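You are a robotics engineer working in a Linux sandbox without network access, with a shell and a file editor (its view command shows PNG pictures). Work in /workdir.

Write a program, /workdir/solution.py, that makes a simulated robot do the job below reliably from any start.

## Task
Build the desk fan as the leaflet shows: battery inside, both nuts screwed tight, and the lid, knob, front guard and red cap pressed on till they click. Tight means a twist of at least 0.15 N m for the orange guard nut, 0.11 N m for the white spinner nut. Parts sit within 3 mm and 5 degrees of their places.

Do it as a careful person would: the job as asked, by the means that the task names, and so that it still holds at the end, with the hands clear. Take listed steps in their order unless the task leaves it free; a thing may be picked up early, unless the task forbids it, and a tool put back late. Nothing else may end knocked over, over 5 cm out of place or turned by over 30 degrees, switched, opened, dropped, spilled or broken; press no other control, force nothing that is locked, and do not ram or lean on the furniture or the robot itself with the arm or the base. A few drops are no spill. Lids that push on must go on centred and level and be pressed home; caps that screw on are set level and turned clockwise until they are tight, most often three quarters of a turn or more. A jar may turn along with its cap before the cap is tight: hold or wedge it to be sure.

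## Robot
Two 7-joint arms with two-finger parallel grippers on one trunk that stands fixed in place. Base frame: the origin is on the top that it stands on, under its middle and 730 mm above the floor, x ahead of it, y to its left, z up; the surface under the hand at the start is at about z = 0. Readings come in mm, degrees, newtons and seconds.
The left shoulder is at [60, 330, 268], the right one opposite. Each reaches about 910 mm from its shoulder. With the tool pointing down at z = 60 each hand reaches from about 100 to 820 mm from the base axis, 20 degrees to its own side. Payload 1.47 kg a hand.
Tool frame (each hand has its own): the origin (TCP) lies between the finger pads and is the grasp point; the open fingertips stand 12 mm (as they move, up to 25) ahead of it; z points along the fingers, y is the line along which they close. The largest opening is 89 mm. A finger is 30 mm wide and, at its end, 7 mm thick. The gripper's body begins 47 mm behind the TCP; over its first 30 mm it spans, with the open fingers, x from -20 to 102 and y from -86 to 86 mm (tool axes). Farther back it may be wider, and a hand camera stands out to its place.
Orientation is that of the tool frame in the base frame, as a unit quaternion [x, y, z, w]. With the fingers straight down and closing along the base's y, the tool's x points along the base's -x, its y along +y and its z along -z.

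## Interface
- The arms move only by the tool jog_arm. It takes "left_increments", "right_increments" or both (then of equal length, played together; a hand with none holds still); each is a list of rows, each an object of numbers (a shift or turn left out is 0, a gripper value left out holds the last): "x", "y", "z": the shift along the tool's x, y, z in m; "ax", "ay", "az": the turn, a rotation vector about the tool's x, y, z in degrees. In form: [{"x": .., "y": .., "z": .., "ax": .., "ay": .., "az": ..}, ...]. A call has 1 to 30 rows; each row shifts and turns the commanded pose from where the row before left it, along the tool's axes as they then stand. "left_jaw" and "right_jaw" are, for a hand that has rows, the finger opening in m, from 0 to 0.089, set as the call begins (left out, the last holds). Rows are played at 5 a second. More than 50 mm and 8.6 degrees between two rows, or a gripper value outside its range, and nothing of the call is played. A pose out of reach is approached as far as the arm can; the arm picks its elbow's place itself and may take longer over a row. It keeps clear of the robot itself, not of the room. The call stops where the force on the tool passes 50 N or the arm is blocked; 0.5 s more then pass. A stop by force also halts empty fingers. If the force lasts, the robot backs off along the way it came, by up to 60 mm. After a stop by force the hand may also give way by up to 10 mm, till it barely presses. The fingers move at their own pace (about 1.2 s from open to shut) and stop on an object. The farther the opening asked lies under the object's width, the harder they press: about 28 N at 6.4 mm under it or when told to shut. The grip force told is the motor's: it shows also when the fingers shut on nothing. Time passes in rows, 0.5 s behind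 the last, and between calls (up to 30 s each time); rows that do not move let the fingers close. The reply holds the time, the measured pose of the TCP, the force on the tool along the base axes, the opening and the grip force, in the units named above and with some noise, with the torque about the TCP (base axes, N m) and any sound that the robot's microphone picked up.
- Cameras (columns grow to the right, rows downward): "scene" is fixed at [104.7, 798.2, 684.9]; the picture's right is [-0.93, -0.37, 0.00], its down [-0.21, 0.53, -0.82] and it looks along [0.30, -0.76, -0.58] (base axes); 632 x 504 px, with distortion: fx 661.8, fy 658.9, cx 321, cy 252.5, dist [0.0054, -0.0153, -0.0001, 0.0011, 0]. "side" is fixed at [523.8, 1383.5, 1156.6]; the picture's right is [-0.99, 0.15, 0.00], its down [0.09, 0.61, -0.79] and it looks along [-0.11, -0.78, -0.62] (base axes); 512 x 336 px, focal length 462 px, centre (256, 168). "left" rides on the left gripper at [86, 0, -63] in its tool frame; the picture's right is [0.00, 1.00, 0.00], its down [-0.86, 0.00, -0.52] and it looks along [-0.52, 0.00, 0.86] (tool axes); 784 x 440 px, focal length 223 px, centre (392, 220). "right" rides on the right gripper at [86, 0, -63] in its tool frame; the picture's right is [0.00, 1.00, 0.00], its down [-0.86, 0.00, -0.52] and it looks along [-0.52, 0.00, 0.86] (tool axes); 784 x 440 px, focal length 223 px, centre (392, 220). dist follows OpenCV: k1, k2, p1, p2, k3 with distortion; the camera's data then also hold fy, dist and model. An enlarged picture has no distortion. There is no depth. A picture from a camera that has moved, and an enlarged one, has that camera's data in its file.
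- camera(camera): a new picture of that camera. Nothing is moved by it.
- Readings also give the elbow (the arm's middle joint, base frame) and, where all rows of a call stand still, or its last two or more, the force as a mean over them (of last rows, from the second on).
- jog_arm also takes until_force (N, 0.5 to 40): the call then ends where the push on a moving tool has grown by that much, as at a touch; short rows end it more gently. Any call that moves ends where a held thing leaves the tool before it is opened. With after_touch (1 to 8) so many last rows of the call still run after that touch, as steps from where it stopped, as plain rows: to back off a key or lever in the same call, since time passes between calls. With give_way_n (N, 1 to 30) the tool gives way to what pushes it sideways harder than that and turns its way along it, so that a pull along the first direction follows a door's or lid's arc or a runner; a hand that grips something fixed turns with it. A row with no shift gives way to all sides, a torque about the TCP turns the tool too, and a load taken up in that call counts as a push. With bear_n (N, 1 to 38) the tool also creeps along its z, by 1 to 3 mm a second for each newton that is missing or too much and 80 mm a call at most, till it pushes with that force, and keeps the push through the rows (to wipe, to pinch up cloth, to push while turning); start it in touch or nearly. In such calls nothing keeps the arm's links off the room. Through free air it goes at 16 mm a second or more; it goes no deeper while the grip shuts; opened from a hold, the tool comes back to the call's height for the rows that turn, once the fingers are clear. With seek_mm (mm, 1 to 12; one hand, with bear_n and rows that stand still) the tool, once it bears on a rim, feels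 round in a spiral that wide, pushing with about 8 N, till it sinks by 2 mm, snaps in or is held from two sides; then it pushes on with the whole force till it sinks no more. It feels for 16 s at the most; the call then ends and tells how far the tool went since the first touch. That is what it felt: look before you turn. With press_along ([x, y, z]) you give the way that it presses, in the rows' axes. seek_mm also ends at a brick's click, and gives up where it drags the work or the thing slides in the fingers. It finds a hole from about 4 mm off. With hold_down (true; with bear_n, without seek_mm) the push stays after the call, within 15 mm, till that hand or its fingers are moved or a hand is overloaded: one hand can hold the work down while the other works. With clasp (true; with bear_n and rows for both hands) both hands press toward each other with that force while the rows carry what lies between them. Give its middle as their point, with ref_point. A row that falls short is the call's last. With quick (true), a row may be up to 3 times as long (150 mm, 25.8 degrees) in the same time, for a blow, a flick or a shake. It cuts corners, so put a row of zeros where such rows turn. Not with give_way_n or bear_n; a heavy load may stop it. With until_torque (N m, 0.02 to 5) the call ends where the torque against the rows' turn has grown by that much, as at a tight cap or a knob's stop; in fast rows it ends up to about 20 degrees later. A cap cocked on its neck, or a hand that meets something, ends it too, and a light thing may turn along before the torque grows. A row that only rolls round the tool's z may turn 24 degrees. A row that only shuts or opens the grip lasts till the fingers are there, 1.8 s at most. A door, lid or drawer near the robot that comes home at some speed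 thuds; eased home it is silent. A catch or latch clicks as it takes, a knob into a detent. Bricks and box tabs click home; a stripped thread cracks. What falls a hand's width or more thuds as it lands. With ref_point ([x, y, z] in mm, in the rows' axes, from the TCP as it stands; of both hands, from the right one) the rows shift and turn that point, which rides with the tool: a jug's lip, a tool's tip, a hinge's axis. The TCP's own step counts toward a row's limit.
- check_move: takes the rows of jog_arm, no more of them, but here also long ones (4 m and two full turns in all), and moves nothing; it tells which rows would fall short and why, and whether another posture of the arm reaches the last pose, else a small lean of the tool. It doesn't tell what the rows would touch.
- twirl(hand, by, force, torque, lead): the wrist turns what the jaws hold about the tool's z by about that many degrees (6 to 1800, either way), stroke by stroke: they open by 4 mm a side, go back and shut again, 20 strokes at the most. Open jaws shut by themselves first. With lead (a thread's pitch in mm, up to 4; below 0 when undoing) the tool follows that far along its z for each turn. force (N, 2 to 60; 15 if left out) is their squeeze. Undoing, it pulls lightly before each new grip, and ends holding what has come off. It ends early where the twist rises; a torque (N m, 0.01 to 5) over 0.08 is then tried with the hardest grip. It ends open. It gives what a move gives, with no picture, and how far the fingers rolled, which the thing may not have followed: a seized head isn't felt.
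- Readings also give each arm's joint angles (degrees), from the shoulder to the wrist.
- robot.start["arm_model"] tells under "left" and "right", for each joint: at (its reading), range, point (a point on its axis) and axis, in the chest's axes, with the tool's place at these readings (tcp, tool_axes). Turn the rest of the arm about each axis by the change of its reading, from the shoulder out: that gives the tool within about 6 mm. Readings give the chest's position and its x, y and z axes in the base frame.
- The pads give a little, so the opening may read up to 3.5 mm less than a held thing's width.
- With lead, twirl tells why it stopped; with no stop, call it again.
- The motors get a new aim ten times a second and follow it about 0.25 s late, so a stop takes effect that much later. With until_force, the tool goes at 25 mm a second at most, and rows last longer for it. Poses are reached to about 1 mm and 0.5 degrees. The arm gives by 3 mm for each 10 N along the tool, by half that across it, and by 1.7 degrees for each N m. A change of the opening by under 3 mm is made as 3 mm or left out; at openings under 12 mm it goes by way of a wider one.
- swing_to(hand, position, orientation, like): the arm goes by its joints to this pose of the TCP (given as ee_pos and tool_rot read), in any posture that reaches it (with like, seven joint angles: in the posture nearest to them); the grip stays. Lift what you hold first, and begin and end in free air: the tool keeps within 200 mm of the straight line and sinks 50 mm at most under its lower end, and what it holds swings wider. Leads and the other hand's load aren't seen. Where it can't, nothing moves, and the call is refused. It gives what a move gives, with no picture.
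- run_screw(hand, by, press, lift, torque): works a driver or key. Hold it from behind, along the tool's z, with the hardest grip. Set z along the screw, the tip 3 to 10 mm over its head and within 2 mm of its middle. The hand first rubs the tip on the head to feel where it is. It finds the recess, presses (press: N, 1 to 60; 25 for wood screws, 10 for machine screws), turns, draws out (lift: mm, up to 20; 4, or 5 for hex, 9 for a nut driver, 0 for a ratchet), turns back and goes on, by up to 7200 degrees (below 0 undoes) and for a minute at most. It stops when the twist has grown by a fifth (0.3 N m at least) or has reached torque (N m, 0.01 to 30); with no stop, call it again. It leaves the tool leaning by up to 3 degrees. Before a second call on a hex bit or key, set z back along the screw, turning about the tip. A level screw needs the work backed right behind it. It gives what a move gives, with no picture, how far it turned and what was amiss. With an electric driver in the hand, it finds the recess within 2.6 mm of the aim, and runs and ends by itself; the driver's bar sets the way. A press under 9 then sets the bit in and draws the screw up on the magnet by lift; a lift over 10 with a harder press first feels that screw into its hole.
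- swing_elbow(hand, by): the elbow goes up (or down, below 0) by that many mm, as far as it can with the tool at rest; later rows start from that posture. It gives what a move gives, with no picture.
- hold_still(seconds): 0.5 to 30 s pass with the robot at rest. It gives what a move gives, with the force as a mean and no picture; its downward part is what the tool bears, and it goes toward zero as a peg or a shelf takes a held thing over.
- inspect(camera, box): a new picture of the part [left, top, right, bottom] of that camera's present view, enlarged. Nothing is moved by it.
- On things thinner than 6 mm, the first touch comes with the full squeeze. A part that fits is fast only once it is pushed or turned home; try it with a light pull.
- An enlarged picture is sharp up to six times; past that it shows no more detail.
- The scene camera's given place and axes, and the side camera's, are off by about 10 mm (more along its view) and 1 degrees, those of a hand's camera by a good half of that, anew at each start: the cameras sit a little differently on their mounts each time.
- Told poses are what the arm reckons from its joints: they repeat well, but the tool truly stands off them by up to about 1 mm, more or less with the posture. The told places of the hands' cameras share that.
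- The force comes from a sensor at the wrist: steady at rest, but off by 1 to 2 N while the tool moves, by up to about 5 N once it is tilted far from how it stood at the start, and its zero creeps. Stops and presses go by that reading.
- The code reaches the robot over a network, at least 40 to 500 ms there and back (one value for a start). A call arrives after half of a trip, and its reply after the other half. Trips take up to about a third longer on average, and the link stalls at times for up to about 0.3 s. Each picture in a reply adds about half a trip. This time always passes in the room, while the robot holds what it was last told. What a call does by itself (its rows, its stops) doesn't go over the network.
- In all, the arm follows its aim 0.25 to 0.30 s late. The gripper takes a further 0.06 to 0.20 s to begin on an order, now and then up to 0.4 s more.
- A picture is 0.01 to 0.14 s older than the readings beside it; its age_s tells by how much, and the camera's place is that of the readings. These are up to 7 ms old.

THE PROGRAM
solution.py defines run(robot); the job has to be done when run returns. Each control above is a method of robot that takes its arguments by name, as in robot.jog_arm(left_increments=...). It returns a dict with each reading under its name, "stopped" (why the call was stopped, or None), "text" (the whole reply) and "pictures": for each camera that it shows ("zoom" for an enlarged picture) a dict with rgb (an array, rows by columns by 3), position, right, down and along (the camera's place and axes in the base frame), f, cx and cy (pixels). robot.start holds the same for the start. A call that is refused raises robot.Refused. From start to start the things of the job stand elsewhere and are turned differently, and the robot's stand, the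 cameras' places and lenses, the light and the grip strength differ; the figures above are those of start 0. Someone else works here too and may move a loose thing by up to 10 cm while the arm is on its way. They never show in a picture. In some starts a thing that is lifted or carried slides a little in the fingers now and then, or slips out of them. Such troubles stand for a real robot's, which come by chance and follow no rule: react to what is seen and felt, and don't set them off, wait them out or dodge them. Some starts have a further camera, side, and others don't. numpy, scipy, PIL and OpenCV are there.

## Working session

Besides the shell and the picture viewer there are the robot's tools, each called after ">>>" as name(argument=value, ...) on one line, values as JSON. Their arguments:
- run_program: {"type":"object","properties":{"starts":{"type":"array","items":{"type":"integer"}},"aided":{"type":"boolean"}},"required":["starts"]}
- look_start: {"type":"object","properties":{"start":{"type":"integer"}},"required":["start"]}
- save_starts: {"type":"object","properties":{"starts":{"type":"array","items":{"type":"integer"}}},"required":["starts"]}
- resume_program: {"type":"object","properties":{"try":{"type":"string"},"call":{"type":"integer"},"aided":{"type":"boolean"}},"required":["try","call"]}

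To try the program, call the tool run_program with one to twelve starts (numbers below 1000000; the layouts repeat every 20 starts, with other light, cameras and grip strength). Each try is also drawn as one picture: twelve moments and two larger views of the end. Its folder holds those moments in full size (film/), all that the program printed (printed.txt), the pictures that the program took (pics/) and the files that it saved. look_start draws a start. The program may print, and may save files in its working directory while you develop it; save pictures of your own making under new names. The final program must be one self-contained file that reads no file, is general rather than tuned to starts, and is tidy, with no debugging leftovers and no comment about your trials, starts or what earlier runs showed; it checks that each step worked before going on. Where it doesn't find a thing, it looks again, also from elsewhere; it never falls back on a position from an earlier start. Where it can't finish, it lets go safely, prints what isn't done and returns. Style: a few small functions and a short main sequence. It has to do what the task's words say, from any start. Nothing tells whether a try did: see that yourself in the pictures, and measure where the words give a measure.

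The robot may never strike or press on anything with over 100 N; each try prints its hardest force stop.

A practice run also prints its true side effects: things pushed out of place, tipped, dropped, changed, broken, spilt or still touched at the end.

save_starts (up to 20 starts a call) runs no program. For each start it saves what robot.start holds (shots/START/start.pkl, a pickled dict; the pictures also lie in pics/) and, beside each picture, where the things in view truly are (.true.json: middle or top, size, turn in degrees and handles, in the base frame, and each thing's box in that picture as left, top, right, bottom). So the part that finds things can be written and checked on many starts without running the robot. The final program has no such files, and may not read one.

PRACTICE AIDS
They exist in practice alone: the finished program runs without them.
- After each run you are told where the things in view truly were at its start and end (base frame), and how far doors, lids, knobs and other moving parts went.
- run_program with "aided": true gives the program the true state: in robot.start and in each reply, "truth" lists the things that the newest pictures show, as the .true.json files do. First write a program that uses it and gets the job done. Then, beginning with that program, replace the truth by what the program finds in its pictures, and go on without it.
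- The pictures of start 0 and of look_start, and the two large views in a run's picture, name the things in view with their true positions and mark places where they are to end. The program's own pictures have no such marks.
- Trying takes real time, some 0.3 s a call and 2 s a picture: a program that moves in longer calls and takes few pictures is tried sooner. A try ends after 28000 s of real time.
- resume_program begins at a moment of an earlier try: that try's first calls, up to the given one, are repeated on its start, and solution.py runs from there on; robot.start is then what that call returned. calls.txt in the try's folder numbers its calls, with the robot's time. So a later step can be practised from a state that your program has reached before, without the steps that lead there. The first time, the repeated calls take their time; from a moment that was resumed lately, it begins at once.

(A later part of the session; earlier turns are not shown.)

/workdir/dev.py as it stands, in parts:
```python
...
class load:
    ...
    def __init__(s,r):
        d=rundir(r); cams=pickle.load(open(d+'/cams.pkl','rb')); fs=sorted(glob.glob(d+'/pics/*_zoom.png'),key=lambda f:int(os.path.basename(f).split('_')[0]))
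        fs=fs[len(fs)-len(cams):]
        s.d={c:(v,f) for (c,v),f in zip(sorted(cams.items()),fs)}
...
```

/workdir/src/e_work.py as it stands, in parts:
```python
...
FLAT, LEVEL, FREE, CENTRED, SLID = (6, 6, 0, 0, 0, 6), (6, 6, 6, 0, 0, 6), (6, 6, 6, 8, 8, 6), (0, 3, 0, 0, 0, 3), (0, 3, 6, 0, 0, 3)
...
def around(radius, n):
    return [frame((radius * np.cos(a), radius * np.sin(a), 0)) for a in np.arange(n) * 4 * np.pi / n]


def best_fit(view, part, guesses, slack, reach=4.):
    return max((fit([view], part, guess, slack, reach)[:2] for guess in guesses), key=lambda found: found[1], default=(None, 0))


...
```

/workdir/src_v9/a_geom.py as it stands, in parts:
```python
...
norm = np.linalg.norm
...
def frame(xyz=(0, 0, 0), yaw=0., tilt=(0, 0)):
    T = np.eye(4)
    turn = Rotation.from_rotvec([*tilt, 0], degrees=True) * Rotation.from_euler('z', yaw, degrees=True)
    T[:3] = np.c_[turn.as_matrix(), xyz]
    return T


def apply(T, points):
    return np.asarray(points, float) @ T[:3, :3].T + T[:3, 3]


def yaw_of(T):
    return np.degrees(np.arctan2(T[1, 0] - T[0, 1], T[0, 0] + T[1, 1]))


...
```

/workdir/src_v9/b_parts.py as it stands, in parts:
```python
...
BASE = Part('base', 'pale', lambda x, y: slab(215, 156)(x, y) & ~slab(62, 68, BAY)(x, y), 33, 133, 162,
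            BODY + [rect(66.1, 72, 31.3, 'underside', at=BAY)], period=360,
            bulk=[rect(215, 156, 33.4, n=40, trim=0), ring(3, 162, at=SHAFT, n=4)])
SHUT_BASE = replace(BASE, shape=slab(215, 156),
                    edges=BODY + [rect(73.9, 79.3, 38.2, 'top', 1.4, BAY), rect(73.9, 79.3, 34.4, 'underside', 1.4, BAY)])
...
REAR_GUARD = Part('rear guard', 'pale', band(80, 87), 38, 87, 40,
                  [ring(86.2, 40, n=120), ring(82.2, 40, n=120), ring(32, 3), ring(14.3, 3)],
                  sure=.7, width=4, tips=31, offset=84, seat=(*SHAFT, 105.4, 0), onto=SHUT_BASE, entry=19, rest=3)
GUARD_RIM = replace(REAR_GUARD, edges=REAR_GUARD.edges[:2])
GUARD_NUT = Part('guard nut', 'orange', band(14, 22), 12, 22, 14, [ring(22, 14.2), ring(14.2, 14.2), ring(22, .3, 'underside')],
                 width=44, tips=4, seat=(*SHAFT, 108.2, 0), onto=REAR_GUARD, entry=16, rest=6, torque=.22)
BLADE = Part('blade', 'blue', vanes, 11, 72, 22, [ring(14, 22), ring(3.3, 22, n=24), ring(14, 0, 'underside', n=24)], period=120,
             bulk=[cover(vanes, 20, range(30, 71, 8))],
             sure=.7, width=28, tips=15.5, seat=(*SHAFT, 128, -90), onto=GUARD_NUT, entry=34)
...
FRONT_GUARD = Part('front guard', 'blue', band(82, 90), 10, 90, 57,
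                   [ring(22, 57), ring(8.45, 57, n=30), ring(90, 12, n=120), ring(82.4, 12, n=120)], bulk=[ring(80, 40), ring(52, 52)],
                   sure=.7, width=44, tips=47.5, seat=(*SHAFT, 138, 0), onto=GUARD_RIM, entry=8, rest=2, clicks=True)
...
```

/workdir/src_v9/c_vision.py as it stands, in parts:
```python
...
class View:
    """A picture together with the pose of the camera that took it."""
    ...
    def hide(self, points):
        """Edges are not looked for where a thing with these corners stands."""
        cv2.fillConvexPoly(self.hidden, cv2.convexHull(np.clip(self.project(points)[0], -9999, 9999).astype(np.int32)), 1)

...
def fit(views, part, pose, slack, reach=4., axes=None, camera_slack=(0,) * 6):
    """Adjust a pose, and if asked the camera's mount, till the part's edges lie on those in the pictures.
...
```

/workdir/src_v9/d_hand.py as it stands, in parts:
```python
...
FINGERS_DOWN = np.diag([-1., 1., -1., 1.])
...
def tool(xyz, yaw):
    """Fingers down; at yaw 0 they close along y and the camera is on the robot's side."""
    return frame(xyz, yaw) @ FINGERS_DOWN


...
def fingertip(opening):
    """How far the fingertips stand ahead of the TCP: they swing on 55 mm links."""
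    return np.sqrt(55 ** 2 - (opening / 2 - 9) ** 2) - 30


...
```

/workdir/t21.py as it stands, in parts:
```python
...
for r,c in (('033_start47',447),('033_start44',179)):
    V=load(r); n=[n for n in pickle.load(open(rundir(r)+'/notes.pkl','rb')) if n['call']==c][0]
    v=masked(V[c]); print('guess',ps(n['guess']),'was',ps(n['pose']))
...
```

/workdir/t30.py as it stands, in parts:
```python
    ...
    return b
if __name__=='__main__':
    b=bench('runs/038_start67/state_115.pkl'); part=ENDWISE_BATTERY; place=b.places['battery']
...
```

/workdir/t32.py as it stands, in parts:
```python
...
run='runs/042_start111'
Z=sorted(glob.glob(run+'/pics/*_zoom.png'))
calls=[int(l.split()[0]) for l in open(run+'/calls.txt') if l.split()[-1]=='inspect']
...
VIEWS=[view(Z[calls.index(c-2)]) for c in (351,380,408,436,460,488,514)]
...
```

```bash
cd /workdir && cat src/a_geom.py src/b_parts.py src/c_vision.py
```

```text
"""Build the desk fan.

Each hand first learns from the fan's base how its camera sits. The parts are found by their colour and plan, and located by
fitting their edges to enlarged pictures. In the leaflet's order each part is then picked up, measured in the fingers, lowered
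onto its seat by feel, and pressed till it clicks or screwed tight. A step that fails its check is taken up again from a new look.
"""
from contextlib import suppress
from dataclasses import dataclass, replace

import cv2
import numpy as np
from scipy.optimize import least_squares
from scipy.spatial.transform import Rotation

TRAY_Z = 4.
inv = np.linalg.inv
norm = np.linalg.norm


# ---------------------------------------------------------------- geometry

def frame(xyz=(0, 0, 0), yaw=0., tilt=(0, 0)):
    T = np.eye(4)
    turn = Rotation.from_rotvec([*tilt, 0], degrees=True) * Rotation.from_euler('z', yaw, degrees=True)
    T[:3] = np.c_[turn.as_matrix(), xyz]
    return T


def apply(T, points):
    return np.asarray(points, float) @ T[:3, :3].T + T[:3, 3]


def yaw_of(T):
    return np.degrees(np.arctan2(T[1, 0] - T[0, 1], T[0, 0] + T[1, 1]))


def tilt_of(T):
    return np.degrees(np.arctan2(norm(T[:2, 2]), T[2, 2]))


def upright(T):
    return frame(T[:3, 3], yaw_of(T))


def wrap(angle, period=360.):
    return (angle + period / 2) % period - period / 2


# An edge is a row of samples: place, tangent, the normals of the two faces that meet there, and a vector as long as its rounding.
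# It shows where just one of them faces the camera: as the outline of a 'top' or an 'underside', as a mark seen from 'above'
# or 'below', or as the 'foot' of a wall.

def edge(xy, along, z, kind, rounding):
    along, up = np.c_[along, np.zeros(len(xy))], np.tile([0., 0., 1.], (len(xy), 1))
    out = np.cross(along, up)
    face, side = {'top': (up, out), 'underside': (-up, out), 'above': (up, 0), 'below': (-up, 0), 'foot': (out - .15 * up, 0)}[kind]
    place = np.c_[xy, z * up[:, 2]] - rounding * (out + face)
    return np.stack(np.broadcast_arrays(place, along, face, side, rounding * out), 1)


def ring(r, z, kind='above', rounding=0., at=(0, 0), n=60):
    a = np.arange(n) * 2 * np.pi / n
    return edge(at + r * np.c_[np.cos(a), np.sin(a)], np.c_[-np.sin(a), np.cos(a)], z, kind, rounding)


def rect(x, y, z, kind='above', rounding=0., at=(0, 0), n=20, trim=.12):
    corners = np.array([[-x, -y], [x, -y], [x, y], [-x, y]]) / 2 + at
    runs = np.roll(corners, -1, 0) - corners
    xy = (corners[:, None] + np.linspace(trim, 1 - trim, n)[:, None] * runs[:, None]).reshape(-1, 2)
    return edge(xy, np.repeat(runs / norm(runs, axis=1, keepdims=True), n, 0), z, kind, rounding)


def flanks(r, low, high):
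    """The two straight outlines of a cylinder: its axis, rounded by its radius."""
    return np.array([[(0, 0, z), (0, 0, way), (0, 0, 0), (0, 0, 0), (r, 0, 0)] for z in np.arange(low, high, .5) for way in (1, -1)])


def cover(shape, z, radii):
    """Samples all over a plan."""
    samples = np.concatenate([ring(r, z, n=120) for r in radii])
    return samples[shape(*samples[:, 0, :2].T)]


def disc(r):
    return lambda x, y: np.hypot(x, y) < r


def band(inner, outer):
    return lambda x, y: abs(np.hypot(x, y) - (inner + outer) / 2) < (outer - inner) / 2


def slab(length, width, at=(0, 0)):
    return lambda x, y: (abs(x - at[0]) < length / 2) & (abs(y - at[1]) < width / 2)


def vanes(x, y):
    r, a = np.hypot(x, y), np.radians(wrap(np.degrees(np.arctan2(y, x)), 120))
    return (r < 14) | (r * abs(np.sin(a)) < np.interp(r * np.cos(a), [12, 45, 62, 71, 72], [7, 22, 20, 9, -1]))


# ---------------------------------------------------------------- the kit
# Lengths are in mm. Each part has its origin in the middle of its underside.

@dataclass(frozen=True, eq=False)
class Part:
    name: str
    colour: str
    shape: object       # its plan
    level: float        # the height at which the plan is seen
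    radius: float
    height: float
    edges: list
    period: int = 0     # the turn after which it looks the same, 0 if it is round
    sure: float = .88   # the share of its edges that has to match for a search to end
    bulk: list = ()     # further outlines that the hand has to keep clear of
    width: float = 0    # what the fingers span,
    tips: float = 0     # how high their tips stand,
    offset: float = 0   # how far from the middle,
    turn: float = 0     # how they are turned,
    slack: float = 8    # and how far they may open at the seat
    seat: tuple = (0, 0, 0, 0)  # x, y, z and turn on the base
    onto: object = None  # what it is aimed at
    entry: float = 0    # how far over the seat it may first touch,
    rest: float = 0     # how far over it it lies before it is pressed or screwed home,
    lowest: float = -3  # and how low the hand goes in feeling for it
    clicks: bool = False
    torque: float = 0
    quarters: list = ()  # if it has fallen over: the height of its middle before and after each quarter turn that stands it up


def postures(part, wall, *marks):
    """A round part upside down, upright and on its side. The marks on its underside and its wall show once it has fallen over."""
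    def tipped(by, shift, edges, **changes):
        turn = frame(tilt=(0, by))[:3, :3]
        return replace(part, edges=[edge @ turn.T + np.pad([shift], ((0, 4), (0, 0))) for edge in (*part.edges, *edges)], **changes)
    r, half = part.width / 2, part.height / 2
    return [tipped(180, (0, 0, part.height), marks, tips=4, quarters=[(half, r), (r, half)]), part,
            tipped(-90, (half, 0, r), (*marks, wall), tips=r - 7, quarters=[(r, half)], height=2 * r, period=360)]


BAY, PIN, SHAFT = (-61.6, 21.9), (-61.4, -52.), (67.7, 0.)
BODY = [rect(215.3, 156.1, 33.4, 'top', 1, n=40), rect(215, 155.9, 3.6, 'foot', n=40),
        ring(32.2, 105.6, 'top', 1.8, SHAFT), ring(7, 128, at=SHAFT, n=20)]

BASE = Part('base', 'pale', lambda x, y: slab(215, 156)(x, y) & ~slab(62, 68, BAY)(x, y), 33, 133, 162,
            BODY + [rect(66.1, 72, 31.3, 'underside', at=BAY)], period=360,
            bulk=[rect(215, 156, 33.4, n=40, trim=0), ring(3, 162, at=SHAFT, n=4)])
SHUT_BASE = replace(BASE, shape=slab(215, 156),
                    edges=BODY + [rect(73.9, 79.3, 38.2, 'top', 1.4, BAY), rect(73.9, 79.3, 34.4, 'underside', 1.4, BAY)])
BATTERY = Part('battery', 'green', slab(70, 37), 14, 40, 19,
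               [rect(70.3, 37.2, 19, 'top', 4.6), rect(70.3, 37.2, 0, 'underside', 4.6)], period=180, bulk=[rect(70, 37, 19, trim=0)],
               width=37, tips=12, slack=4, seat=(*BAY, 9.5, 90), onto=BASE, entry=25, rest=2.5, lowest=2.5)
SUNK_BATTERY = replace(BATTERY, edges=BATTERY.edges[:1])
ENDWISE_BATTERY = replace(BATTERY, width=70, tips=8, turn=90, slack=8)
FLIPPED_BATTERY = replace(ENDWISE_BATTERY, quarters=[(9.5, 18.5), (18.5, 9.5)])
EDGEWISE_BATTERY = replace(ENDWISE_BATTERY, height=37, tips=26, quarters=[(18.5, 9.5)],
                           edges=[rect(70.3, 19, 37.2, 'top', 4.6), rect(70.3, 19, 0, 'underside', 4.6)])
LID = Part('lid', 'pale', slab(80, 74), 8, 55, 19,
           [rect(79.3, 73.9, 8.7, 'top', 1.4), rect(79.3, 73.9, 4.9, 'underside', 1.4), rect(33.4, 11.8, 19, 'top', 1.8, n=8)], period=180,
           bulk=[rect(79, 74, 8.7, trim=0)], width=12, tips=10.5, seat=(*BAY, 29.5, 90), onto=BASE, entry=5, rest=3, clicks=True)
KNOB = Part('knob', 'yellow', disc(14), 12, 14, 17, [ring(13.55, 17.4, 'top', 2.7), ring(13.55, 0, 'underside')],
            width=27, tips=5, seat=(*PIN, 34.5, 0), onto=SHUT_BASE, entry=11, rest=2, clicks=True)
REAR_GUARD = Part('rear guard', 'pale', band(80, 87), 38, 87, 40,
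                  [ring(86.2, 40, n=120), ring(82.2, 40, n=120), ring(32, 3), ring(14.3, 3)],
                  sure=.7, width=4, tips=31, offset=84, seat=(*SHAFT, 105.4, 0), onto=SHUT_BASE, entry=19, rest=3)
GUARD_RIM = replace(REAR_GUARD, edges=REAR_GUARD.edges[:2])
GUARD_NUT = Part('guard nut', 'orange', band(14, 22), 12, 22, 14, [ring(22, 14.2), ring(14.2, 14.2), ring(22, .3, 'underside')],
                 width=44, tips=4, seat=(*SHAFT, 108.2, 0), onto=REAR_GUARD, entry=16, rest=6, torque=.22)
BLADE = Part('blade', 'blue', vanes, 11, 72, 22, [ring(14, 22), ring(3.3, 22, n=24), ring(14, 0, 'underside', n=24)], period=120,
             bulk=[cover(vanes, 20, range(30, 71, 8))],
             sure=.7, width=28, tips=15.5, seat=(*SHAFT, 128, -90), onto=GUARD_NUT, entry=34)
SPINNER = Part('spinner nut', 'pale', disc(12), 17, 13, 21, [ring(13.1, 18.5, 'top', 2.7), ring(13.1, .5, 'underside')],
               width=26, tips=4, seat=(*SHAFT, 150, 0), onto=BLADE, entry=12, rest=6, torque=.16)
FRONT_GUARD = Part('front guard', 'blue', band(82, 90), 10, 90, 57,
                   [ring(22, 57), ring(8.45, 57, n=30), ring(90, 12, n=120), ring(82.4, 12, n=120)], bulk=[ring(80, 40), ring(52, 52)],
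                   sure=.7, width=44, tips=47.5, seat=(*SHAFT, 138, 0), onto=GUARD_RIM, entry=8, rest=2, clicks=True)
CAP = Part('red cap', 'red', disc(19), 13, 19, 18, [ring(19, 16.6, 'top', 2.1), ring(19.1, 7.1, 'underside')],
           width=38, tips=9, seat=(*SHAFT, 188, 0), onto=FRONT_GUARD, entry=7, rest=2, clicks=True)
PARTS = [BATTERY, LID, KNOB, REAR_GUARD, GUARD_NUT, BLADE, SPINNER, FRONT_GUARD, CAP]
POSTURES = {BATTERY: [BATTERY, EDGEWISE_BATTERY],
            KNOB: postures(KNOB, flanks(13.55, 1, 15), ring(3.5, 0, 'below', n=40)),
            SPINNER: postures(SPINNER, flanks(13.1, 2, 16), ring(3.3, 0, 'below', n=40)),
            CAP: postures(CAP, flanks(19, 8, 15), ring(6.5, 0, 'below', n=40), ring(19.1, 7.1, 'below'))}


# ---------------------------------------------------------------- seeing

HUES = {'red': (2, 11, .5), 'orange': (21, 7, .5), 'yellow': (47, 8, .6), 'green': (127, 45, .33), 'blue': (216, 14, .35)}


class View:
    """A picture together with the pose of the camera that took it."""

    def __init__(self, picture, camera):
        self.camera, self.f = camera, picture['f']
        self.centre = np.array([picture['cx'], picture['cy']]) - .5
        self.rgb = cv2.GaussianBlur(picture['rgb'].astype(np.float32), (0, 0), 1.)
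        self.size = np.array(self.rgb.shape[1::-1])
        self.hidden = np.zeros(self.rgb.shape[:2], np.uint8)

    def project(self, points, nudge=np.eye(4)):
        """Pixels of the points, and how many pixels a millimetre spans there."""
        q = apply(inv(self.camera @ nudge), points)
        scale = self.f / np.maximum(q[..., 2], 1)
        return q[..., :2] * scale[..., None] + self.centre, scale

    def hide(self, points):
        """Edges are not looked for where a thing with these corners stands."""
        cv2.fillConvexPoly(self.hidden, cv2.convexHull(np.clip(self.project(points)[0], -9999, 9999).astype(np.int32)), 1)

    def sample(self, uv):
        return cv2.remap(self.rgb, uv.astype(np.float32), None, cv2.INTER_LINEAR)


def hsv(rgb):
    return cv2.split(cv2.cvtColor(rgb / 255, cv2.COLOR_RGB2HSV))


def tint(rgb, colour):
    """The saturation of those pixels that have a colour's hue."""
    (hue, saturation, value), (middle, spread, _) = hsv(rgb), HUES[colour]
    return saturation * (abs(wrap(hue - middle)) < spread) * (value > .1)


def colour_map(rgb, colour):
    """How well each pixel fits a colour, from 0 to 1; 'pale' is any grey brighter than the tray."""
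    if colour in HUES:
        return (tint(rgb, colour) > HUES[colour][2]).astype(np.float32)
    _, saturation, value = hsv(rgb)
    grey = (saturation < .3) & (value > .06)
    tray = np.percentile(value[grey], 15) if grey.any() else 1
    return (grey * np.clip((value / tray - 1.4) / .6, 0, 1)).astype(np.float32)


def edge_map(rgb):
    shade = np.log(rgb.mean(2) + 10)
    return np.minimum(np.hypot(cv2.Sobel(shade, -1, 1, 0), cv2.Sobel(shade, -1, 0, 1)) / .6, 1)


def spot(view, part, middle, half, z=TRAY_Z, outline=False, count=3):
    """Rough poses of a part that stands at height z, found in a top view by its colour or its outline; the best first."""
    step, margin = (3., 30.) if part.radius > 100 else (2., 12.)
    k = int((part.radius + margin) / step)
    xs, ys = (m + np.arange(-int(h / step) - k, int(h / step) + k + 1) * step for m, h in zip(middle, np.broadcast_to(half, 2)))
    x, y = np.meshgrid(xs, ys)
    top = view.sample(view.project(np.dstack([x, y, x * 0 + z + part.level]))[0])
    seen = edge_map(top) if outline else colour_map(top, part.colour)
    grid = np.dstack([*np.meshgrid(*[np.arange(-k, k + 1) * step] * 2), np.zeros((2 * k + 1,) * 2)])
    yaws, scores = np.arange(0, part.period or 1, 4), []
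    for yaw in yaws:
        inside = part.shape(*apply(frame(yaw=-yaw), grid).transpose(2, 0, 1)[:2])
        if outline:
            inside = cv2.morphologyEx(inside.astype(np.uint8), cv2.MORPH_GRADIENT, np.ones((3, 3))) > 0
        away = cv2.distanceTransform((~inside).astype(np.uint8), cv2.DIST_L2, 3) * step
        around = (away > 2) & (away < margin)
        scores.append(cv2.filter2D(seen, -1, inside / inside.sum() - around / around.sum())[k:-k, k:-k])
    best, turn, x, y = np.max(scores, 0), np.argmax(scores, 0), x[k:-k, k:-k], y[k:-k, k:-k]
    found = []
    while len(found) < count and best.max() > .35:
        i = np.unravel_index(best.argmax(), best.shape)
        found.append(frame([x[i], y[i], z], yaws[turn[i]]))
        best[np.hypot(x - x[i], y - y[i]) < part.radius] = 0
    return found


def trace(view, part, pose, reach, nudge):
    """Search across each visible edge sample for the picture's edge: samples, pixels, normals, found."""
    points, tangents, faces, sides, rounding = np.concatenate(part.edges).transpose(1, 0, 2)
    to_camera = (inv(pose) @ view.camera @ nudge)[:3, 3] - points
    tangents = np.where((np.cross(tangents, to_camera) * sides).sum(1, keepdims=True) < 0, -tangents, tangents)
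    bulge = np.cross(tangents, to_camera)
    points = points + bulge * (norm(rounding, axis=1) / norm(bulge, axis=1))[:, None]
    uv, scale = view.project(apply(pose, points), nudge)
    shown = ((to_camera * faces).sum(1) >= 0) != ((to_camera * sides).sum(1) > 0)
    shown &= (abs(uv - view.size / 2) < view.size / 2 - 5).all(1)
    shown[shown] = view.hidden[tuple(uv[shown].astype(int).T[::-1])] == 0
    points, uv = points[shown], uv[shown]
    if len(points) < 8:
        return points[:0], uv[:0], uv[:0], np.zeros(0, bool)
    along = view.project(apply(pose, points + .1 * tangents[shown]), nudge)[0] - uv
    along /= norm(along, axis=1, keepdims=True)
    across = along[:, ::-1] * [1, -1]
    span = np.clip(reach * np.median(scale[shown]), 2.5, 100)
    s = np.arange(-np.ceil(span) - 4, np.ceil(span) + 4.1, .5)
    profile = sum(view.sample((uv + k * along)[:, None] + s[:, None] * across[:, None]) for k in (-3, -1.5, 0, 1.5, 3)) / 5
    slope, s = norm(profile[:, 8:-6] - profile[:, 6:-8], axis=2), s[8:-8]
    before, here, after = slope[:, :-2], slope[:, 1:-1], slope[:, 2:]
    merit = (here >= before) * (here >= after) * (here > 2.5) * np.sqrt(here) * np.exp(-(s / span) ** 2)
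    if part.colour in HUES:
        own = tint(profile, part.colour)
        fading, outline = own[:, 16:] - own[:, :-16], np.c_[sides, rounding][shown].any(1, keepdims=True)
        merit *= np.where(outline, np.maximum(fading - .05, 0), .25 + abs(fading))
    at = np.arange(len(uv)), merit.argmax(1)
    offset = s[at[1]] + .25 * (before - after)[at] / np.minimum((before + after - 2 * here)[at], -1e-6)
    return points, uv + offset[:, None] * across, across, merit[at] > 0


def fit(views, part, pose, slack, reach=4., axes=None, camera_slack=(0,) * 6):
    """Adjust a pose, and if asked the camera's mount, till the part's edges lie on those in the pictures.

    The slacks tell how far x, y, z (mm) and the turns about them (degrees) may be off, in the part's or the given axes.
    Returns the pose, the share of the edges that matched, and the mount's correction.
    """
    slack = np.r_[slack[:5], part.period and slack[5], camera_slack].astype(float)
    free, change, axes = slack > 0, np.zeros(12), pose if axes is None else axes
    within = inv(axes) @ pose

    def poses(x):
        change[free] = x
        return axes @ frame(change[:3], change[5], change[3:5]) @ within, frame(change[6:9], change[11], change[9:11])

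    def misses(x):
        moved, nudge = poses(x)
        out = []
        for view, (points, target, across, found) in zip(views, traces):
            uv, scale = view.project(apply(moved, points[found]), nudge)
            out.append(((uv - target[found]) * across[found]).sum(1) / scale)
        return np.concatenate(out)

    def residuals(x):
        miss = misses(x) / max(span / 4, .2)
        return np.r_[np.sign(miss) * np.sqrt(np.log1p(miss ** 2)), x / slack[free] / 2]

    x = change[free]
    for span in np.geomspace(reach, .7, 3 + int(np.sqrt(3 * reach))):
        moved, nudge = poses(x)
        traces = [trace(view, part, moved, span, nudge) for view in views]
        x = least_squares(residuals, x, max_nfev=8).x
    matched = (abs(misses(x)) < .5).sum() / max(sum(len(t[0]) for t in traces), 30)
    return poses(x)[0], matched, poses(x)[1]
```

```bash
cd /workdir && cat src/d_hand.py; cat src/z_debug.py; sed -n 335,385p runs/042_start111/calls.txt
```

```text
# ---------------------------------------------------------------- moving

FINGERS_DOWN = np.diag([-1., 1., -1., 1.])
SHOULDER = np.array([60., 330.])
TRAVEL_Z = 270.
STILL = [{'z': 0.}]


class Setback(Exception):
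    """A step went wrong; it may be tried again."""


def tool(xyz, yaw):
    """Fingers down; at yaw 0 they close along y and the camera is on the robot's side."""
    return frame(xyz, yaw) @ FINGERS_DOWN


def raised(pose, by):
    return frame((0, 0, by)) @ pose


def backed(pose, by):
    return pose @ frame((0, 0, -by))


def fingertip(opening):
    """How far the fingertips stand ahead of the TCP: they swing on 55 mm links."""
    return np.sqrt(55 ** 2 - (opening / 2 - 9) ** 2) - 30


def pinch(part, tips, lean):
    """The tool with its fingertips at a place, spanning a part along y and leaning about that line."""
    return backed(tool(tips, 0) @ frame(tilt=(0, lean)), fingertip(part.width))


def clearances(pose, opening, things):
    """How far each thing, given by points, stays from a hand that comes to a pose along its z."""
    tips, half = fingertip(opening), opening / 2
    # Fingertips, fingers, links, body, the box on its back, and the camera: x from, x to, half width, z of the front.
    boxes = np.array([(-16, 16, half + 7, tips), (-16, 16, half + 14, tips - 8), (-14, 14, half + 25, -12),
                      (-8, 8, 58 + opening / 3, -30), (-38, 38, 52, -44), (-56, 0, 17, -76), (0, 110, 15, -60)])
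    x, y, z = apply(inv(pose), np.concatenate(things)).T[:, :, None]
    outside = np.array([np.maximum(boxes[:, 0] - x, x - boxes[:, 1]), abs(y) - boxes[:, 2], 4 * (z - boxes[:, 3])])
    gaps = (norm(np.maximum(outside, 0), axis=0) + np.minimum(outside.max(0), 0)).min(1)
    return np.minimum.reduceat(gaps, np.cumsum([0, *map(len, things[:-1])]))


def camera_of(picture):
    return np.r_[np.c_[picture['right'], picture['down'], picture['along'], picture['position']], [[0, 0, 0, 1]]]


class Hand:
    def __init__(self, robot, side):
        self.robot, self.side, self.sign = robot, side, 1 if side == 'left' else -1
        self.shoulder, self.clicks = SHOULDER * (1, self.sign), 0
        self.read(robot.start)
        self.lens = robot.start['pictures'][side]
        self.mount = self.told_mount = inv(self.pose) @ camera_of(self.lens)

    def call(self, control, **arguments):
        try:
            reply = getattr(self.robot, control)(**arguments)
        except self.robot.Refused as why:
            raise Setback(f'{control} was refused: {why}')
        self.clicks += 'snap' in reply['text'].partition('heard:')[2]
        return reply

    def read(self, reply):
        self.pose = frame(reply[self.side + '_ee_pos'])
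        self.pose[:3, :3] = Rotation.from_quat(reply[self.side + '_tool_rot']).as_matrix()
        self.width, self.squeeze = reply[self.side + '_grip_width'], reply[self.side + '_grip_force']
        self.force = np.array(reply[self.side + '_wrist_force'])
        self.joints = reply[self.side + '_joint angles']
        return reply

    @property
    def xyz(self):
        return self.pose[:3, 3].copy()

    def heading(self, pose):
        return np.degrees(np.arctan2(*(pose[:2, 3] - self.shoulder)[::-1]))

    def wrist(self, pose):
        """How far the wrist is turned from the middle of its range, which ends with the camera facing the shoulder."""
        return wrap(yaw_of(pose @ FINGERS_DOWN) - self.heading(pose) - 180)

    def strain(self, pose):
        """How awkward a pose is: the wrist near the end of its range, the arm folded or stretched, the tool leaning."""
        wrist, reach = abs(self.wrist(pose)), norm(backed(pose, 247)[:2, 3] - self.shoulder)
        return (max(wrist - 110, 0) / 2 + wrist / 100 + max(215 - reach, reach - 620, 0) / 2 + max(320 - reach, 0) / 50
                + tilt_of(pose @ FINGERS_DOWN) / 3)

    def jog(self, rows, jaw=None, **options):
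        if jaw is not None:
            options[self.side + '_jaw'] = float(np.clip(jaw, 0, 89)) / 1000
        return self.read(self.call('jog_arm', **{self.side + '_increments': rows}, **options))

    def move(self, goal, step=45., jaw=None, settle=2, **options):
        """Go straight to a pose, turning the way round that the wrist allows. True if a touch ended it."""
        wrist, joint = self.wrist(self.pose), self.sign * self.joints[6]
        if abs(wrist) > 100:
            wrist = joint + wrap(wrist - joint)
        turn = self.wrist(goal) - wrist + self.heading(goal) - self.heading(self.pose)
        lean = Rotation.from_matrix((frame(yaw=-turn) @ goal @ inv(self.pose))[:3, :3]).as_rotvec(degrees=True)
        shift = goal[:3, 3] - self.xyz
        n = int(np.ceil(max(norm(shift) / step, (abs(turn) + norm(lean)) / 8.3, 1)))
        share = np.cumsum(np.r_[0, .4, np.ones(n - 1), .4, .2]) / n
        start = Rotation.from_matrix(self.pose[:3, :3])
        path = [Rotation.from_euler('z', turn * s, degrees=True) * Rotation.from_rotvec(lean * s, degrees=True) * start for s in share]
        steps = [(*a.inv().apply(shift * s / 1000), *(a.inv() * b).as_rotvec(degrees=True))
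                 for a, b, s in zip(path, path[1:], np.diff(share))]
        rows = [dict(zip(('x', 'y', 'z', 'ax', 'ay', 'az'), map(float, s))) for s in steps] + STILL * settle
        for first in range(0, len(rows), 30):
            stopped = self.jog(rows[first:first + 30], jaw, **options)['stopped']
            if stopped and 'as much as was asked' in stopped:
                return True
            if stopped:
                raise Setback(stopped)
        if norm(goal[:3, 3] - self.xyz) > 15 and settle:
            raise Setback('the hand fell short of its goal')

    def feel(self, goal):
        """Go slowly, and stop at a touch."""
        return self.move(goal, step=3, until_force=4.5)

    def align(self, goal, point=(0, 0, 0)):
        """The joints move in small jerks: try again till a point that rides with the tool stands right."""
        for _ in range(5):
            if self.move(goal, step=5, until_force=6) or norm((apply(self.pose, point) - apply(goal, point))[:2]) < .35:
                break

    def rise(self):
        if self.xyz[2] < TRAVEL_Z - 5:
            self.move(backed(self.pose, TRAVEL_Z - self.xyz[2]), settle=0)

    def travel(self, goal, jaw=None):
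        """Go up, across and down."""
        self.rise()
        if goal[2, 3] < TRAVEL_Z - 5:
            self.move(backed(goal, TRAVEL_Z - goal[2, 3]), jaw=jaw, settle=0)
        self.move(goal, jaw=jaw)

    def park(self):
        self.travel(tool((320, 420 * self.sign, 290), -90 * self.sign))

    def grip(self, opening):
        self.jog(STILL * 8, opening)

    def holds(self, part):
        return -3.5 < self.width - part.width < 2.5

    def take(self, part):
        self.grip(part.width - 9)
        if not self.holds(part):
            raise Setback(f'the fingers did not close on the {part.name}')

    def release(self, part):
        """Open as far as the part needs, and on if the fingers still press on something."""
        if self.width < part.width + part.slack:
            self.grip(part.width + part.slack)
        if self.squeeze > 3:
            self.grip(self.width + 10)

    def lift_elbow(self):
        with suppress(Setback):
            self.read(self.call('swing_elbow', hand=self.side, by=250))

    def press(self):
        """Push on in small steps till something clicks, then take the steps back."""
        clicks, unloaded = self.clicks, self.force[2]
        for steps in range(1, 25):
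            if self.jog([{'z': .0005}] * 3 + STILL * 2)['stopped']:
                return
            if self.clicks > clicks or self.force[2] - unloaded > 46:
                break
        self.jog([{'z': -.0005 * steps}] * 3 + STILL * 2)

    def look(self, part=None, pose=None, margin=10.):
        """A picture of the hand's camera, enlarged round a part if one is given."""
        size = np.array(self.lens['rgb'].shape[1::-1])
        box = np.r_[0, 0, size]
        if part:
            q = apply(inv(self.pose @ self.mount) @ pose, np.concatenate(part.edges)[:, 0])
            scale = self.lens['f'] / np.maximum(q[:, 2:], 1)
            uv = q[:, :2] * scale + [self.lens['cx'], self.lens['cy']]
            low, high = np.clip((uv - margin * scale).min(0), 0, size), np.clip((uv + margin * scale).max(0), 0, size)
            half = max(((high - low) / size).max(), 1 / 6) * size / 2
            middle = np.clip((low + high) / 2, half, size - half)
            box = np.r_[middle - half, middle + half]
        picture = self.call('inspect', camera=self.side, box=[int(round(b)) for b in box])['pictures']['zoom']
        self.pose[:3, :3] = (camera_of(picture) @ inv(self.told_mount))[:3, :3]
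        view = View(picture, self.pose @ self.mount)
        for side in (1, -1):
            view.hide(apply(self.pose, [(x, side * (self.width / 2 + y), z) for x in (-16, 16) for y in (-1, 13)
                                        for z in (-40, fingertip(self.width) + 1)]))
        return view


# ================================================================ DEBUG (not in the final build)
import pickle, time as _time
np.set_printoptions(precision=2, suppress=True, linewidth=220)
_LOG = open('log.txt', 'w')
_N = {'call': 0, 'pic': 0, 'clock': 0}
def log(*a):
    print(f"[{_N['call']:3d} {_N['clock']:5.0f}s]", *a, file=_LOG, flush=True)
def ps(T):
    r = Rotation.from_matrix((T @ inv(frame(yaw=yaw_of(T))))[:3, :3]).as_rotvec(degrees=True)
    return f"{T[:3, 3]} yaw {yaw_of(T):.1f} tilt {r[:2]}"
class _Robot:
    def __init__(s, r): s._r = r; s.start = r.start; s.Refused = r.Refused
    def __getattr__(s, name):
        f = getattr(s._r, name)
        def call(**k):
            _N['call'] += 1
            try: rep = f(**k)
            except s._r.Refused as e:
                log('REFUSED', name, e); raise
            if 'clock' in rep:
                _N['clock'] = rep['clock']
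                side = k.get('hand') or ('left' if 'left_increments' in k else 'right')
                std = ('clock', 'left_', 'right_', 'chest', 'left joints', 'right joints')
                extra = [l for l in rep['text'].split('\n') if not l.startswith(std) and l != rep['stopped']]
                opts = {a: (round(b, 4) if isinstance(b, float) else b) for a, b in k.items() if 'increments' not in a}
                T = np.eye(4); T[:3, :3] = Rotation.from_quat(rep[side + '_tool_rot']).as_matrix()
                log(name[:5], side[0], opts or '', '->', rep[side + '_ee_pos'], f"y{yaw_of(T @ FINGERS_DOWN):.1f} t{tilt_of(T @ FINGERS_DOWN):.1f} j {[round(rep[side + '_joint angles'][i]) for i in (1, 3, 6)]} el {[round(e) for e in rep[side + '_elbow']]}", 'w', rep[side + '_grip_width'], rep[side + '_grip_force'],
                    'F', rep[side + '_wrist_force'], 'M', rep[side + '_torque'], (rep['stopped'] or '').replace('the force on the tool changed by as much as was asked', 'TOUCH').split('; the commanded')[0], extra or '')
            if rep.get('truth'): _N['truth'] = rep['truth']
            return rep
        return call
_NOTES = []
def note(v, part, guess, pose, q, kind, **more):
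    im = np.ascontiguousarray(v.rgb[:, :, ::-1].astype(np.uint8))
    pts, target, across, found = trace(v, part, pose, .7, np.eye(4))
    if len(pts):
        uv, sc = v.project(apply(pose, pts))
        ok = found & (abs(((uv - target) * across).sum(1) / sc) < .5)
        for (u, w), o in zip(uv, ok): cv2.circle(im, (int(u * 8), int(w * 8)), 12, (0, 255, 0) if o else (255, 0, 255), -1, cv2.LINE_AA, 3)
    name = part.name
    cv2.imwrite(f"c{_N['call']:03d}_{name.replace(' ', '')}.jpg", im, [cv2.IMWRITE_JPEG_QUALITY, 80])
    key = {'red cap': 'red centre', 'base': 'fan base', 'battery': 'battery pack', 'lid': 'battery lid'}.get(name, name)
    tr = [(t['centre'], t['yaw'], t['tilt']) for t in _N.get('truth', []) if key in t['name']]
    log("  ", kind, name, len(part.quarters) or '', ps(pose), f'q {q:.2f}', 'moved', pose[:3, 3] - guess[:3, 3], *(['T', *tr[0]] if tr else []))
    _NOTES.append(dict(call=_N['call'], kind=kind, part=name, quarters=len(part.quarters), sunk=part is SUNK_BATTERY, shut=part is SHUT_BASE, guess=guess, pose=pose, q=q, truth=tr[0] if tr else None, **more))
    pickle.dump(_NOTES, open('notes.pkl', 'wb'))
def _after(owner, name):
    def deco(hook):
        old = owner[name] if isinstance(owner, dict) else getattr(owner, name)
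        def new(*a, **k):
            r = old(*a, **k); hook(r, *a, **k); return r
        owner.__setitem__(name, new) if isinstance(owner, dict) else setattr(owner, name, new)
    return deco
_CAMS = {}
@_after(Hand, 'look')
def _(v, self, *a, **k):
    _CAMS[_N['call']] = (self.side, v.camera, self.pose.copy(), self.width)
    pickle.dump(_CAMS, open('cams.pkl', 'wb'))
@_after(globals(), 'explain')
def _(r, v, part, guess, holder=None): note(v[-1], part, guess, r[0], r[1], 'confirm' if len(v) > 1 else 'fit' if holder is None else 'held')
@_after(globals(), 'best_fit')
def _(r, v, part, guesses, slack, reach=4.):
    if slack is FLAT: note(v, part, guesses[0], r[0], r[1], 'sight')
    if slack is LEVEL: log('   posture', part.name, len(part.quarters), ps(r[0]), f'q {r[1]:.2f}')
@_after(globals(), 'fit')
def _(r, views, part, *a, **k):
    if len(views) > 2: log('calibrated', part.name, ps(r[0]), f'q {r[1]:.2f}')
@_after(Bench, 'seated')
def _(r, b, part, above): log('seat', (b.places[part.name] - b.seat(part))[:3, 3], round(tilt_of(b.places[part.name]), 1))
@_after(Bench, 'best_grasp')
def _(g, b, part, **k): log('grasp', ps(b.places[part.name] @ g @ FINGERS_DOWN), 'room', round(min(clearances(b.places[part.name] @ g, part.width + 14, b.obstacles(part))), 1))
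@_after(Bench, 'find')
def _(r, b, part): log('FOUND', part.name, len(r.quarters), ps(b.places[part.name]))
@_after(Bench, 'stand_up')
def _(r, b, part): log('RIGHTED', part.name, len(part.quarters))
def _setback(self, why): log('setback', why); _N['why'] = why
Setback.__init__ = _setback
_STATE = None
def checkpoint(b, recovering=False):
    st = dict(base=b.base, places=b.places, homes=b.homes, fitted=[p.name for p in b.fitted], active=b.hands.index(b.hand), held=b.held, recovering=recovering,
              hands=[(h.told_mount, h.mount, {k: (v if k != 'rgb' else v.shape) for k, v in h.lens.items() if k in ('rgb', 'f', 'cx', 'cy')}) for h in b.hands], call=_N['call'])
    pickle.dump(st, open(f"state_{_N['call']}.pkl", 'wb'))
    log('CHECKPOINT', _N['call'])
_init, _survey, _build, _recover = Bench.__init__, Bench.survey, Bench.build, Bench.recover
def _init2(b, robot):
    if not _STATE: return _init(b, robot)
    import base64
    st = pickle.loads(base64.b64decode(_STATE))
    b.hands = []
    rep = robot._r.hold_still(seconds=.5); _N['call'] = st['call'] + 1
    for side, (told, mount, lens) in zip(('left', 'right'), st['hands']):
        h = Hand.__new__(Hand); h.robot, h.side, h.sign, h.clicks = robot, side, 1 if side == 'left' else -1, 0
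        h.shoulder = SHOULDER * (1, h.sign); h.read(rep); h.told_mount, h.mount, h.lens = told, mount, dict(lens, rgb=np.zeros(lens['rgb'], np.uint8)); b.hands.append(h)
    b.blocked = []
    b.base, b.hand, b.held = st['base'], b.hands[st['active']], st.get('held')
    b.places, b.homes, _N['recovering'] = st['places'], st['homes'], st.get('recovering')
    b.fitted = [p for p in PARTS if p.name in st.get('fitted', [])]
def _build2(b, part):
    if part in b.fitted: return
    checkpoint(b); log('=====', part.name)
    if _N.pop('recovering', None):
        with suppress(Setback): _recover(b, part)
    _build(b, part)
def _recover2(b, part):
    log('SETBACK', _N.pop('why', 'no click')); checkpoint(b, True); _recover(b, part)
Bench.__init__, Bench.survey, Bench.build, Bench.recover = _init2, lambda b: _STATE or _survey(b), _build2, _recover2
_run = run
def run(robot):
    t = _time.time()
    try: _run(_Robot(robot))
    finally: log('END real', round(_time.time() - t))
335 1075.5 s jog_arm
336 1078.5 s jog_arm
337 1081.1 s jog_arm
338 1081.5 s inspect
339 1085.1 s jog_arm
340 1088.1 s jog_arm
341 1088.6 s inspect
342 1092.3 s jog_arm
343 1094.3 s jog_arm
344 1097.3 s jog_arm
345 1097.8 s inspect
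346 1100.6 s jog_arm
347 1103.8 s jog_arm
348 1104.3 s inspect
349 1105.4 s inspect
350 1106.4 s inspect
351 1108.0 s swing_elbow
352 1110.8 s jog_arm
353 1113.4 s jog_arm
354 1116.7 s jog_arm
355 1119.7 s jog_arm
356 1121.7 s jog_arm
357 1123.7 s jog_arm
358 1124.2 s inspect
359 1125.2 s inspect
360 1130.9 s jog_arm
361 1132.5 s jog_arm
362 1135.1 s jog_arm
363 1135.6 s inspect
364 1139.2 s jog_arm
365 1141.2 s jog_arm
366 1143.2 s jog_arm
367 1145.2 s jog_arm
368 1147.2 s jog_arm
369 1150.2 s jog_arm
370 1150.7 s inspect
371 1154.5 s jog_arm
372 1156.5 s jog_arm
373 1159.5 s jog_arm
374 1159.9 s inspect
375 1162.8 s jog_arm
376 1166.0 s jog_arm
377 1166.4 s inspect
378 1167.5 s inspect
379 1168.6 s inspect
380 1170.2 s swing_elbow
381 1173.0 s jog_arm
382 1175.6 s jog_arm
383 1178.9 s jog_arm
384 1181.7 s jog_arm
385 1183.7 s jog_arm
```

```bash
cd /workdir && cat > t33.py <<'E'
from t32 import *
for v in VIEWS:
    print('tool',v.tool[:3,3],round(yaw_of(v.tool@FINGERS_DOWN),1))
    s=frame((*v.tool[:2,3],109.4))
    for yaw in (0,):
        r=[fit([v],GUARD_RIM,sh@s@frame(yaw=yaw),FLAT)[:2] for sh in around(0,1)+around(7,7)]
        print('   ',[(p[:2,3].round(1).tolist(),round(q,2)) for p,q in r])
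E
python3 t33.py; ls runs/042_start111 | head; cat runs/042_start111/*.txt | grep -iv 'jog_arm\|inspect' | head -40
```

```text
[3, 5, 7, 10, 13, 15, 18, 23, 25, 27, 30, 33, 35, 38, 42, 43] True [ 332.1 -100.4    4. ]
tool [ 401.9 -100.   268.2] -150.5
    [([400.5, -99.4], np.float64(0.31)), ([407.3, -101.4], np.float64(0.24)), ([399.9, -92.5], np.float64(0.24)), ([396.2, -104.4], np.float64(0.31)), ([404.5, -106.9], np.float64(0.34)), ([405.1, -94.8], np.float64(0.2)), ([396.9, -97.3], np.float64(0.26)), ([401.2, -103.9], np.float64(0.62))]
tool [400.2 -99.5 269.4] -149.8
    [([399.1, -100.0], np.float64(0.35)), ([405.7, -100.0], np.float64(0.22)), ([399.1, -94.0], np.float64(0.24)), ([394.6, -103.2], np.float64(0.25)), ([404.1, -107.2], np.float64(0.29)), ([403.6, -95.7], np.float64(0.25)), ([393.8, -97.2], np.float64(0.22)), ([401.3, -103.7], np.float64(0.59))]
tool [398.5 -99.  270.5] -150.1
    [([398.8, -100.5], np.float64(0.33)), ([404.7, -100.1], np.float64(0.24)), ([397.7, -92.3], np.float64(0.19)), ([393.5, -102.4], np.float64(0.28)), ([401.3, -104.0], np.float64(0.54)), ([402.9, -96.0], np.float64(0.29)), ([392.8, -95.9], np.float64(0.25)), ([396.0, -106.8], np.float64(0.25))]
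tool [ 399.7 -100.   269.9] -150.3
    [([399.2, -99.6], np.float64(0.26)), ([405.8, -100.5], np.float64(0.24)), ([398.8, -94.4], np.float64(0.2)), ([394.9, -104.0], np.float64(0.28)), ([404.6, -106.7], np.float64(0.3)), ([403.6, -95.0], np.float64(0.22)), ([393.3, -97.9], np.float64(0.2)), ([399.5, -107.7], np.float64(0.31))]
tool [ 398.5 -100.3  269.8] -150.2
    [([399.2, -99.9], np.float64(0.32)), ([404.6, -100.2], np.float64(0.25)), ([397.3, -95.6], np.float64(0.24)), ([393.5, -103.9], np.float64(0.29)), ([401.2, -103.8], np.float64(0.55)), ([402.7, -96.2], np.float64(0.26)), ([392.8, -97.9], np.float64(0.23)), ([396.1, -106.2], np.float64(0.24))]
tool [399.4 -99.7 269.7] -149.9
    [([399.3, -99.6], np.float64(0.3)), ([405.2, -100.1], np.float64(0.21)), ([397.9, -94.6], np.float64(0.19)), ([394.1, -103.2], np.float64(0.26)), ([403.9, -107.0], np.float64(0.25)), ([402.9, -95.5], np.float64(0.25)), ([393.4, -97.1], np.float64(0.21)), ([399.7, -104.3], np.float64(0.38))]
tool [399.1 -99.8 271.6] -150.0
    [([399.9, -99.6], np.float64(0.32)), ([406.4, -100.0], np.float64(0.24)), ([398.9, -94.3], np.float64(0.26)), ([393.7, -102.2], np.float64(0.3)), ([401.4, -103.7], np.float64(0.58)), ([403.0, -96.0], np.float64(0.25)), ([391.7, -96.5], np.float64(0.26)), ([397.0, -106.5], np.float64(0.26))]
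calls.txt
film
film.png
pics
printed.txt
solution.py
250 641.6 s twirl
251 707.9 s twirl
252 744.4 s twirl
330 981.9 s twirl
331 1044.5 s twirl
332 1070.1 s twirl
351 1108.0 s swing_elbow
380 1170.2 s swing_elbow
408 1232.8 s swing_elbow
436 1291.3 s swing_elbow
460 1341.8 s swing_elbow
488 1399.8 s swing_elbow
514 1454.3 s swing_elbow
Not done: front guard, red cap, because the front guard could not be fitted.
```

```bash
cd /workdir && ls runs | tr '\n' ' ' | cut -c1-3000; echo; ls runs/040_start93 | head -20 | tr '\n' ' '; cat t29.py 2>/dev/null | head -40; nproc
```

```text
002_start0 003_start0 004_start0 005_start0 005_start1 005_start13 005_start16 005_start3 005_start4 005_start5 005_start8 006_start0 007_start0 008_start0 009_start0 010_start0 011_start0 012_start0 013_start0 014_start0 015_start0 016_start0 017_start0 018_start0 019_start0 020_start1 020_start2 020_start3 021_start2 021_start4 021_start5 022_start20 022_start21 022_start22 022_start23 022_start24 022_start25 022_start26 022_start27 022_start28 022_start29 022_start30 022_start31 023_start20 023_start22 023_start24 023_start25 023_start27 023_start31 024_start20 024_start22 025_start32 025_start33 025_start34 025_start35 025_start36 025_start37 025_start38 025_start39 025_start41 025_start43 025_start46 025_start48 026_start22 027_start20 028_start22 029_start22 030_start20 030_start21 030_start23 030_start24 031_start20 031_start21 031_start22 031_start23 031_start24 031_start25 031_start26 031_start27 032_start21 032_start22 032_start23 032_start24 032_start26 032_start28 032_start29 032_start30 032_start31 032_start32 033_start40 033_start42 033_start44 033_start45 033_start47 033_start49 033_start50 033_start51 033_start52 033_start53 033_start54 033_start55 034_start40 034_start49 034_start52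 034_start55 035_start44 035_start49 035_start56 035_start57 035_start58 035_start59 035_start60 035_start61 035_start62 035_start63 035_start64 035_start65 036_start66 036_start67 036_start68 036_start69 036_start70 036_start71 036_start72 036_start73 036_start74 036_start75 036_start76 036_start77 037_start67 037_start78 037_start79 037_start80 037_start81 037_start82 037_start83 037_start84 037_start85 037_start86 037_start87 037_start88 038_start67 039_start67 040_start104 040_start89 040_start90 040_start91 040_start92 040_start93 040_start94 040_start95 040_start96 040_start97 040_start98 040_start99 041_start93 042_start100 042_start101 042_start102 042_start103 042_start105 042_start106 042_start107 042_start108 042_start109 042_start111 042_start113 042_start124 

c043_battery.jpg c046_lid.jpg c049_knob.jpg c052_rearguard.jpg c055_guardnut.jpg c058_blade.jpg c061_spinnernut.jpg c064_frontguard.jpg c067_redcap.jpg c072_battery.jpg c079_battery.jpg c082_battery.jpg c085_battery.jpg c086_base.jpg c088_battery.jpg c092_battery.jpg c096_battery.jpg c101_lid.jpg c108_lid.jpg c111_lid.jpg 2
```

```bash
cd /workdir && cat > t34.py <<'E'
from t30 import *
import json,glob,time,collections
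NAMED={'rear guard':REAR_GUARD,'guard nut':GUARD_NUT,'blade':BLADE,'front guard':FRONT_GUARD,'base':BASE}
def load(run):
    Z=sorted(glob.glob(run+'/pics/*_zoom.png'))
    calls=[int(l.split()[0]) for l in open(run+'/calls.txt') if l.split()[-1]=='inspect']
    cams=pickle.load(open(run+'/cams.pkl','rb')); notes=pickle.load(open(run+'/notes.pkl','rb'))
    def view(c):
        f=Z[calls.index(c)]; p=json.load(open(f[:-3]+'json')); p['rgb']=cv2.imread(f)[:,:,::-1].copy()
        side,cam,pose,w=cams[c]; v=View(p,cam); v.tool=pose; v.width=w
        for s in (1,-1): v.hide(apply(pose,[(x,s*(w/2+y),z) for x in (-16,16) for y in (-1,13) for z in (-40,fingertip(w)+1)]))
        return v
    return notes,view,len(Z)==len(calls)
def sights(runs):
    for run in runs:
        notes,view,ok=load(run)
        if not ok: continue
        for i,n in enumerate(notes):
            if n['kind']!='sight': continue
            held=notes[i-1]['part'] if notes[i-1]['kind']=='held' else None
            part=SHUT_BASE if n['shut'] else GUARD_RIM if n['part']=='rear guard' and held=='front guard' else NAMED[n['part']]
            yield run,n,part,held,view
if __name__=='__main__':
    rng=np.random.default_rng(0)
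    PAT={'now':around(0,1)+around(7,7),'dense':around(0,1)+around(3.5,7)+around(7,13)}
    res=collections.defaultdict(list)
    for run,n,part,held,view in sights(sorted(glob.glob('runs/040_*'))):
        if n['q']<.38: print('low',run,n['call'],n['part'],held,n['q']); continue
        v=view(n['call'])
        for k in range(3):
            a=rng.uniform(0,7); r=rng.uniform(2,8)
            g=frame((r*np.cos(a),r*np.sin(a),0))@n['pose']
            for name,pat in PAT.items():
                if name=='dense' and part is not GUARD_RIM: continue
                t=time.time(); pose,q=best_fit(v,part,[s@g for s in pat],FLAT)
                res[(n['part'],held,name)].append((norm((pose-n['pose'])[:2,3]),q,time.time()-t,n['q']))
    for k,r in res.items():
        r=np.array(r); print(k,len(r),'wrong',int((r[:,0]>.6).sum()),'wrong&accepted',int(((r[:,0]>.6)&(r[:,1]>=.38)).sum()),'minq %.2f'%r[:,3].min(),'t %.1f'%r[:,2].mean())
E
OMP_NUM_THREADS=1 timeout 570 python3 t34.py
```

```text
('base', 'battery', 'now') 39 wrong 0 wrong&accepted 0 minq 0.72 t 0.3
('base', 'lid', 'now') 36 wrong 0 wrong&accepted 0 minq 0.58 t 0.3
('base', 'knob', 'now') 36 wrong 0 wrong&accepted 0 minq 0.72 t 0.4
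('base', 'rear guard', 'now') 36 wrong 0 wrong&accepted 0 minq 0.45 t 0.3
('rear guard', 'guard nut', 'now') 36 wrong 0 wrong&accepted 0 minq 0.69 t 0.3
('guard nut', 'blade', 'now') 36 wrong 0 wrong&accepted 0 minq 0.90 t 0.3
('blade', 'spinner nut', 'now') 36 wrong 0 wrong&accepted 0 minq 0.81 t 0.3
('rear guard', 'front guard', 'now') 36 wrong 7 wrong&accepted 2 minq 0.52 t 0.3
('rear guard', 'front guard', 'dense') 36 wrong 0 wrong&accepted 0 minq 0.52 t 0.8
('front guard', 'red cap', 'now') 33 wrong 0 wrong&accepted 0 minq 0.77 t 0.3
('base', None, 'now') 3 wrong 0 wrong&accepted 0 minq 0.81 t 0.3
```

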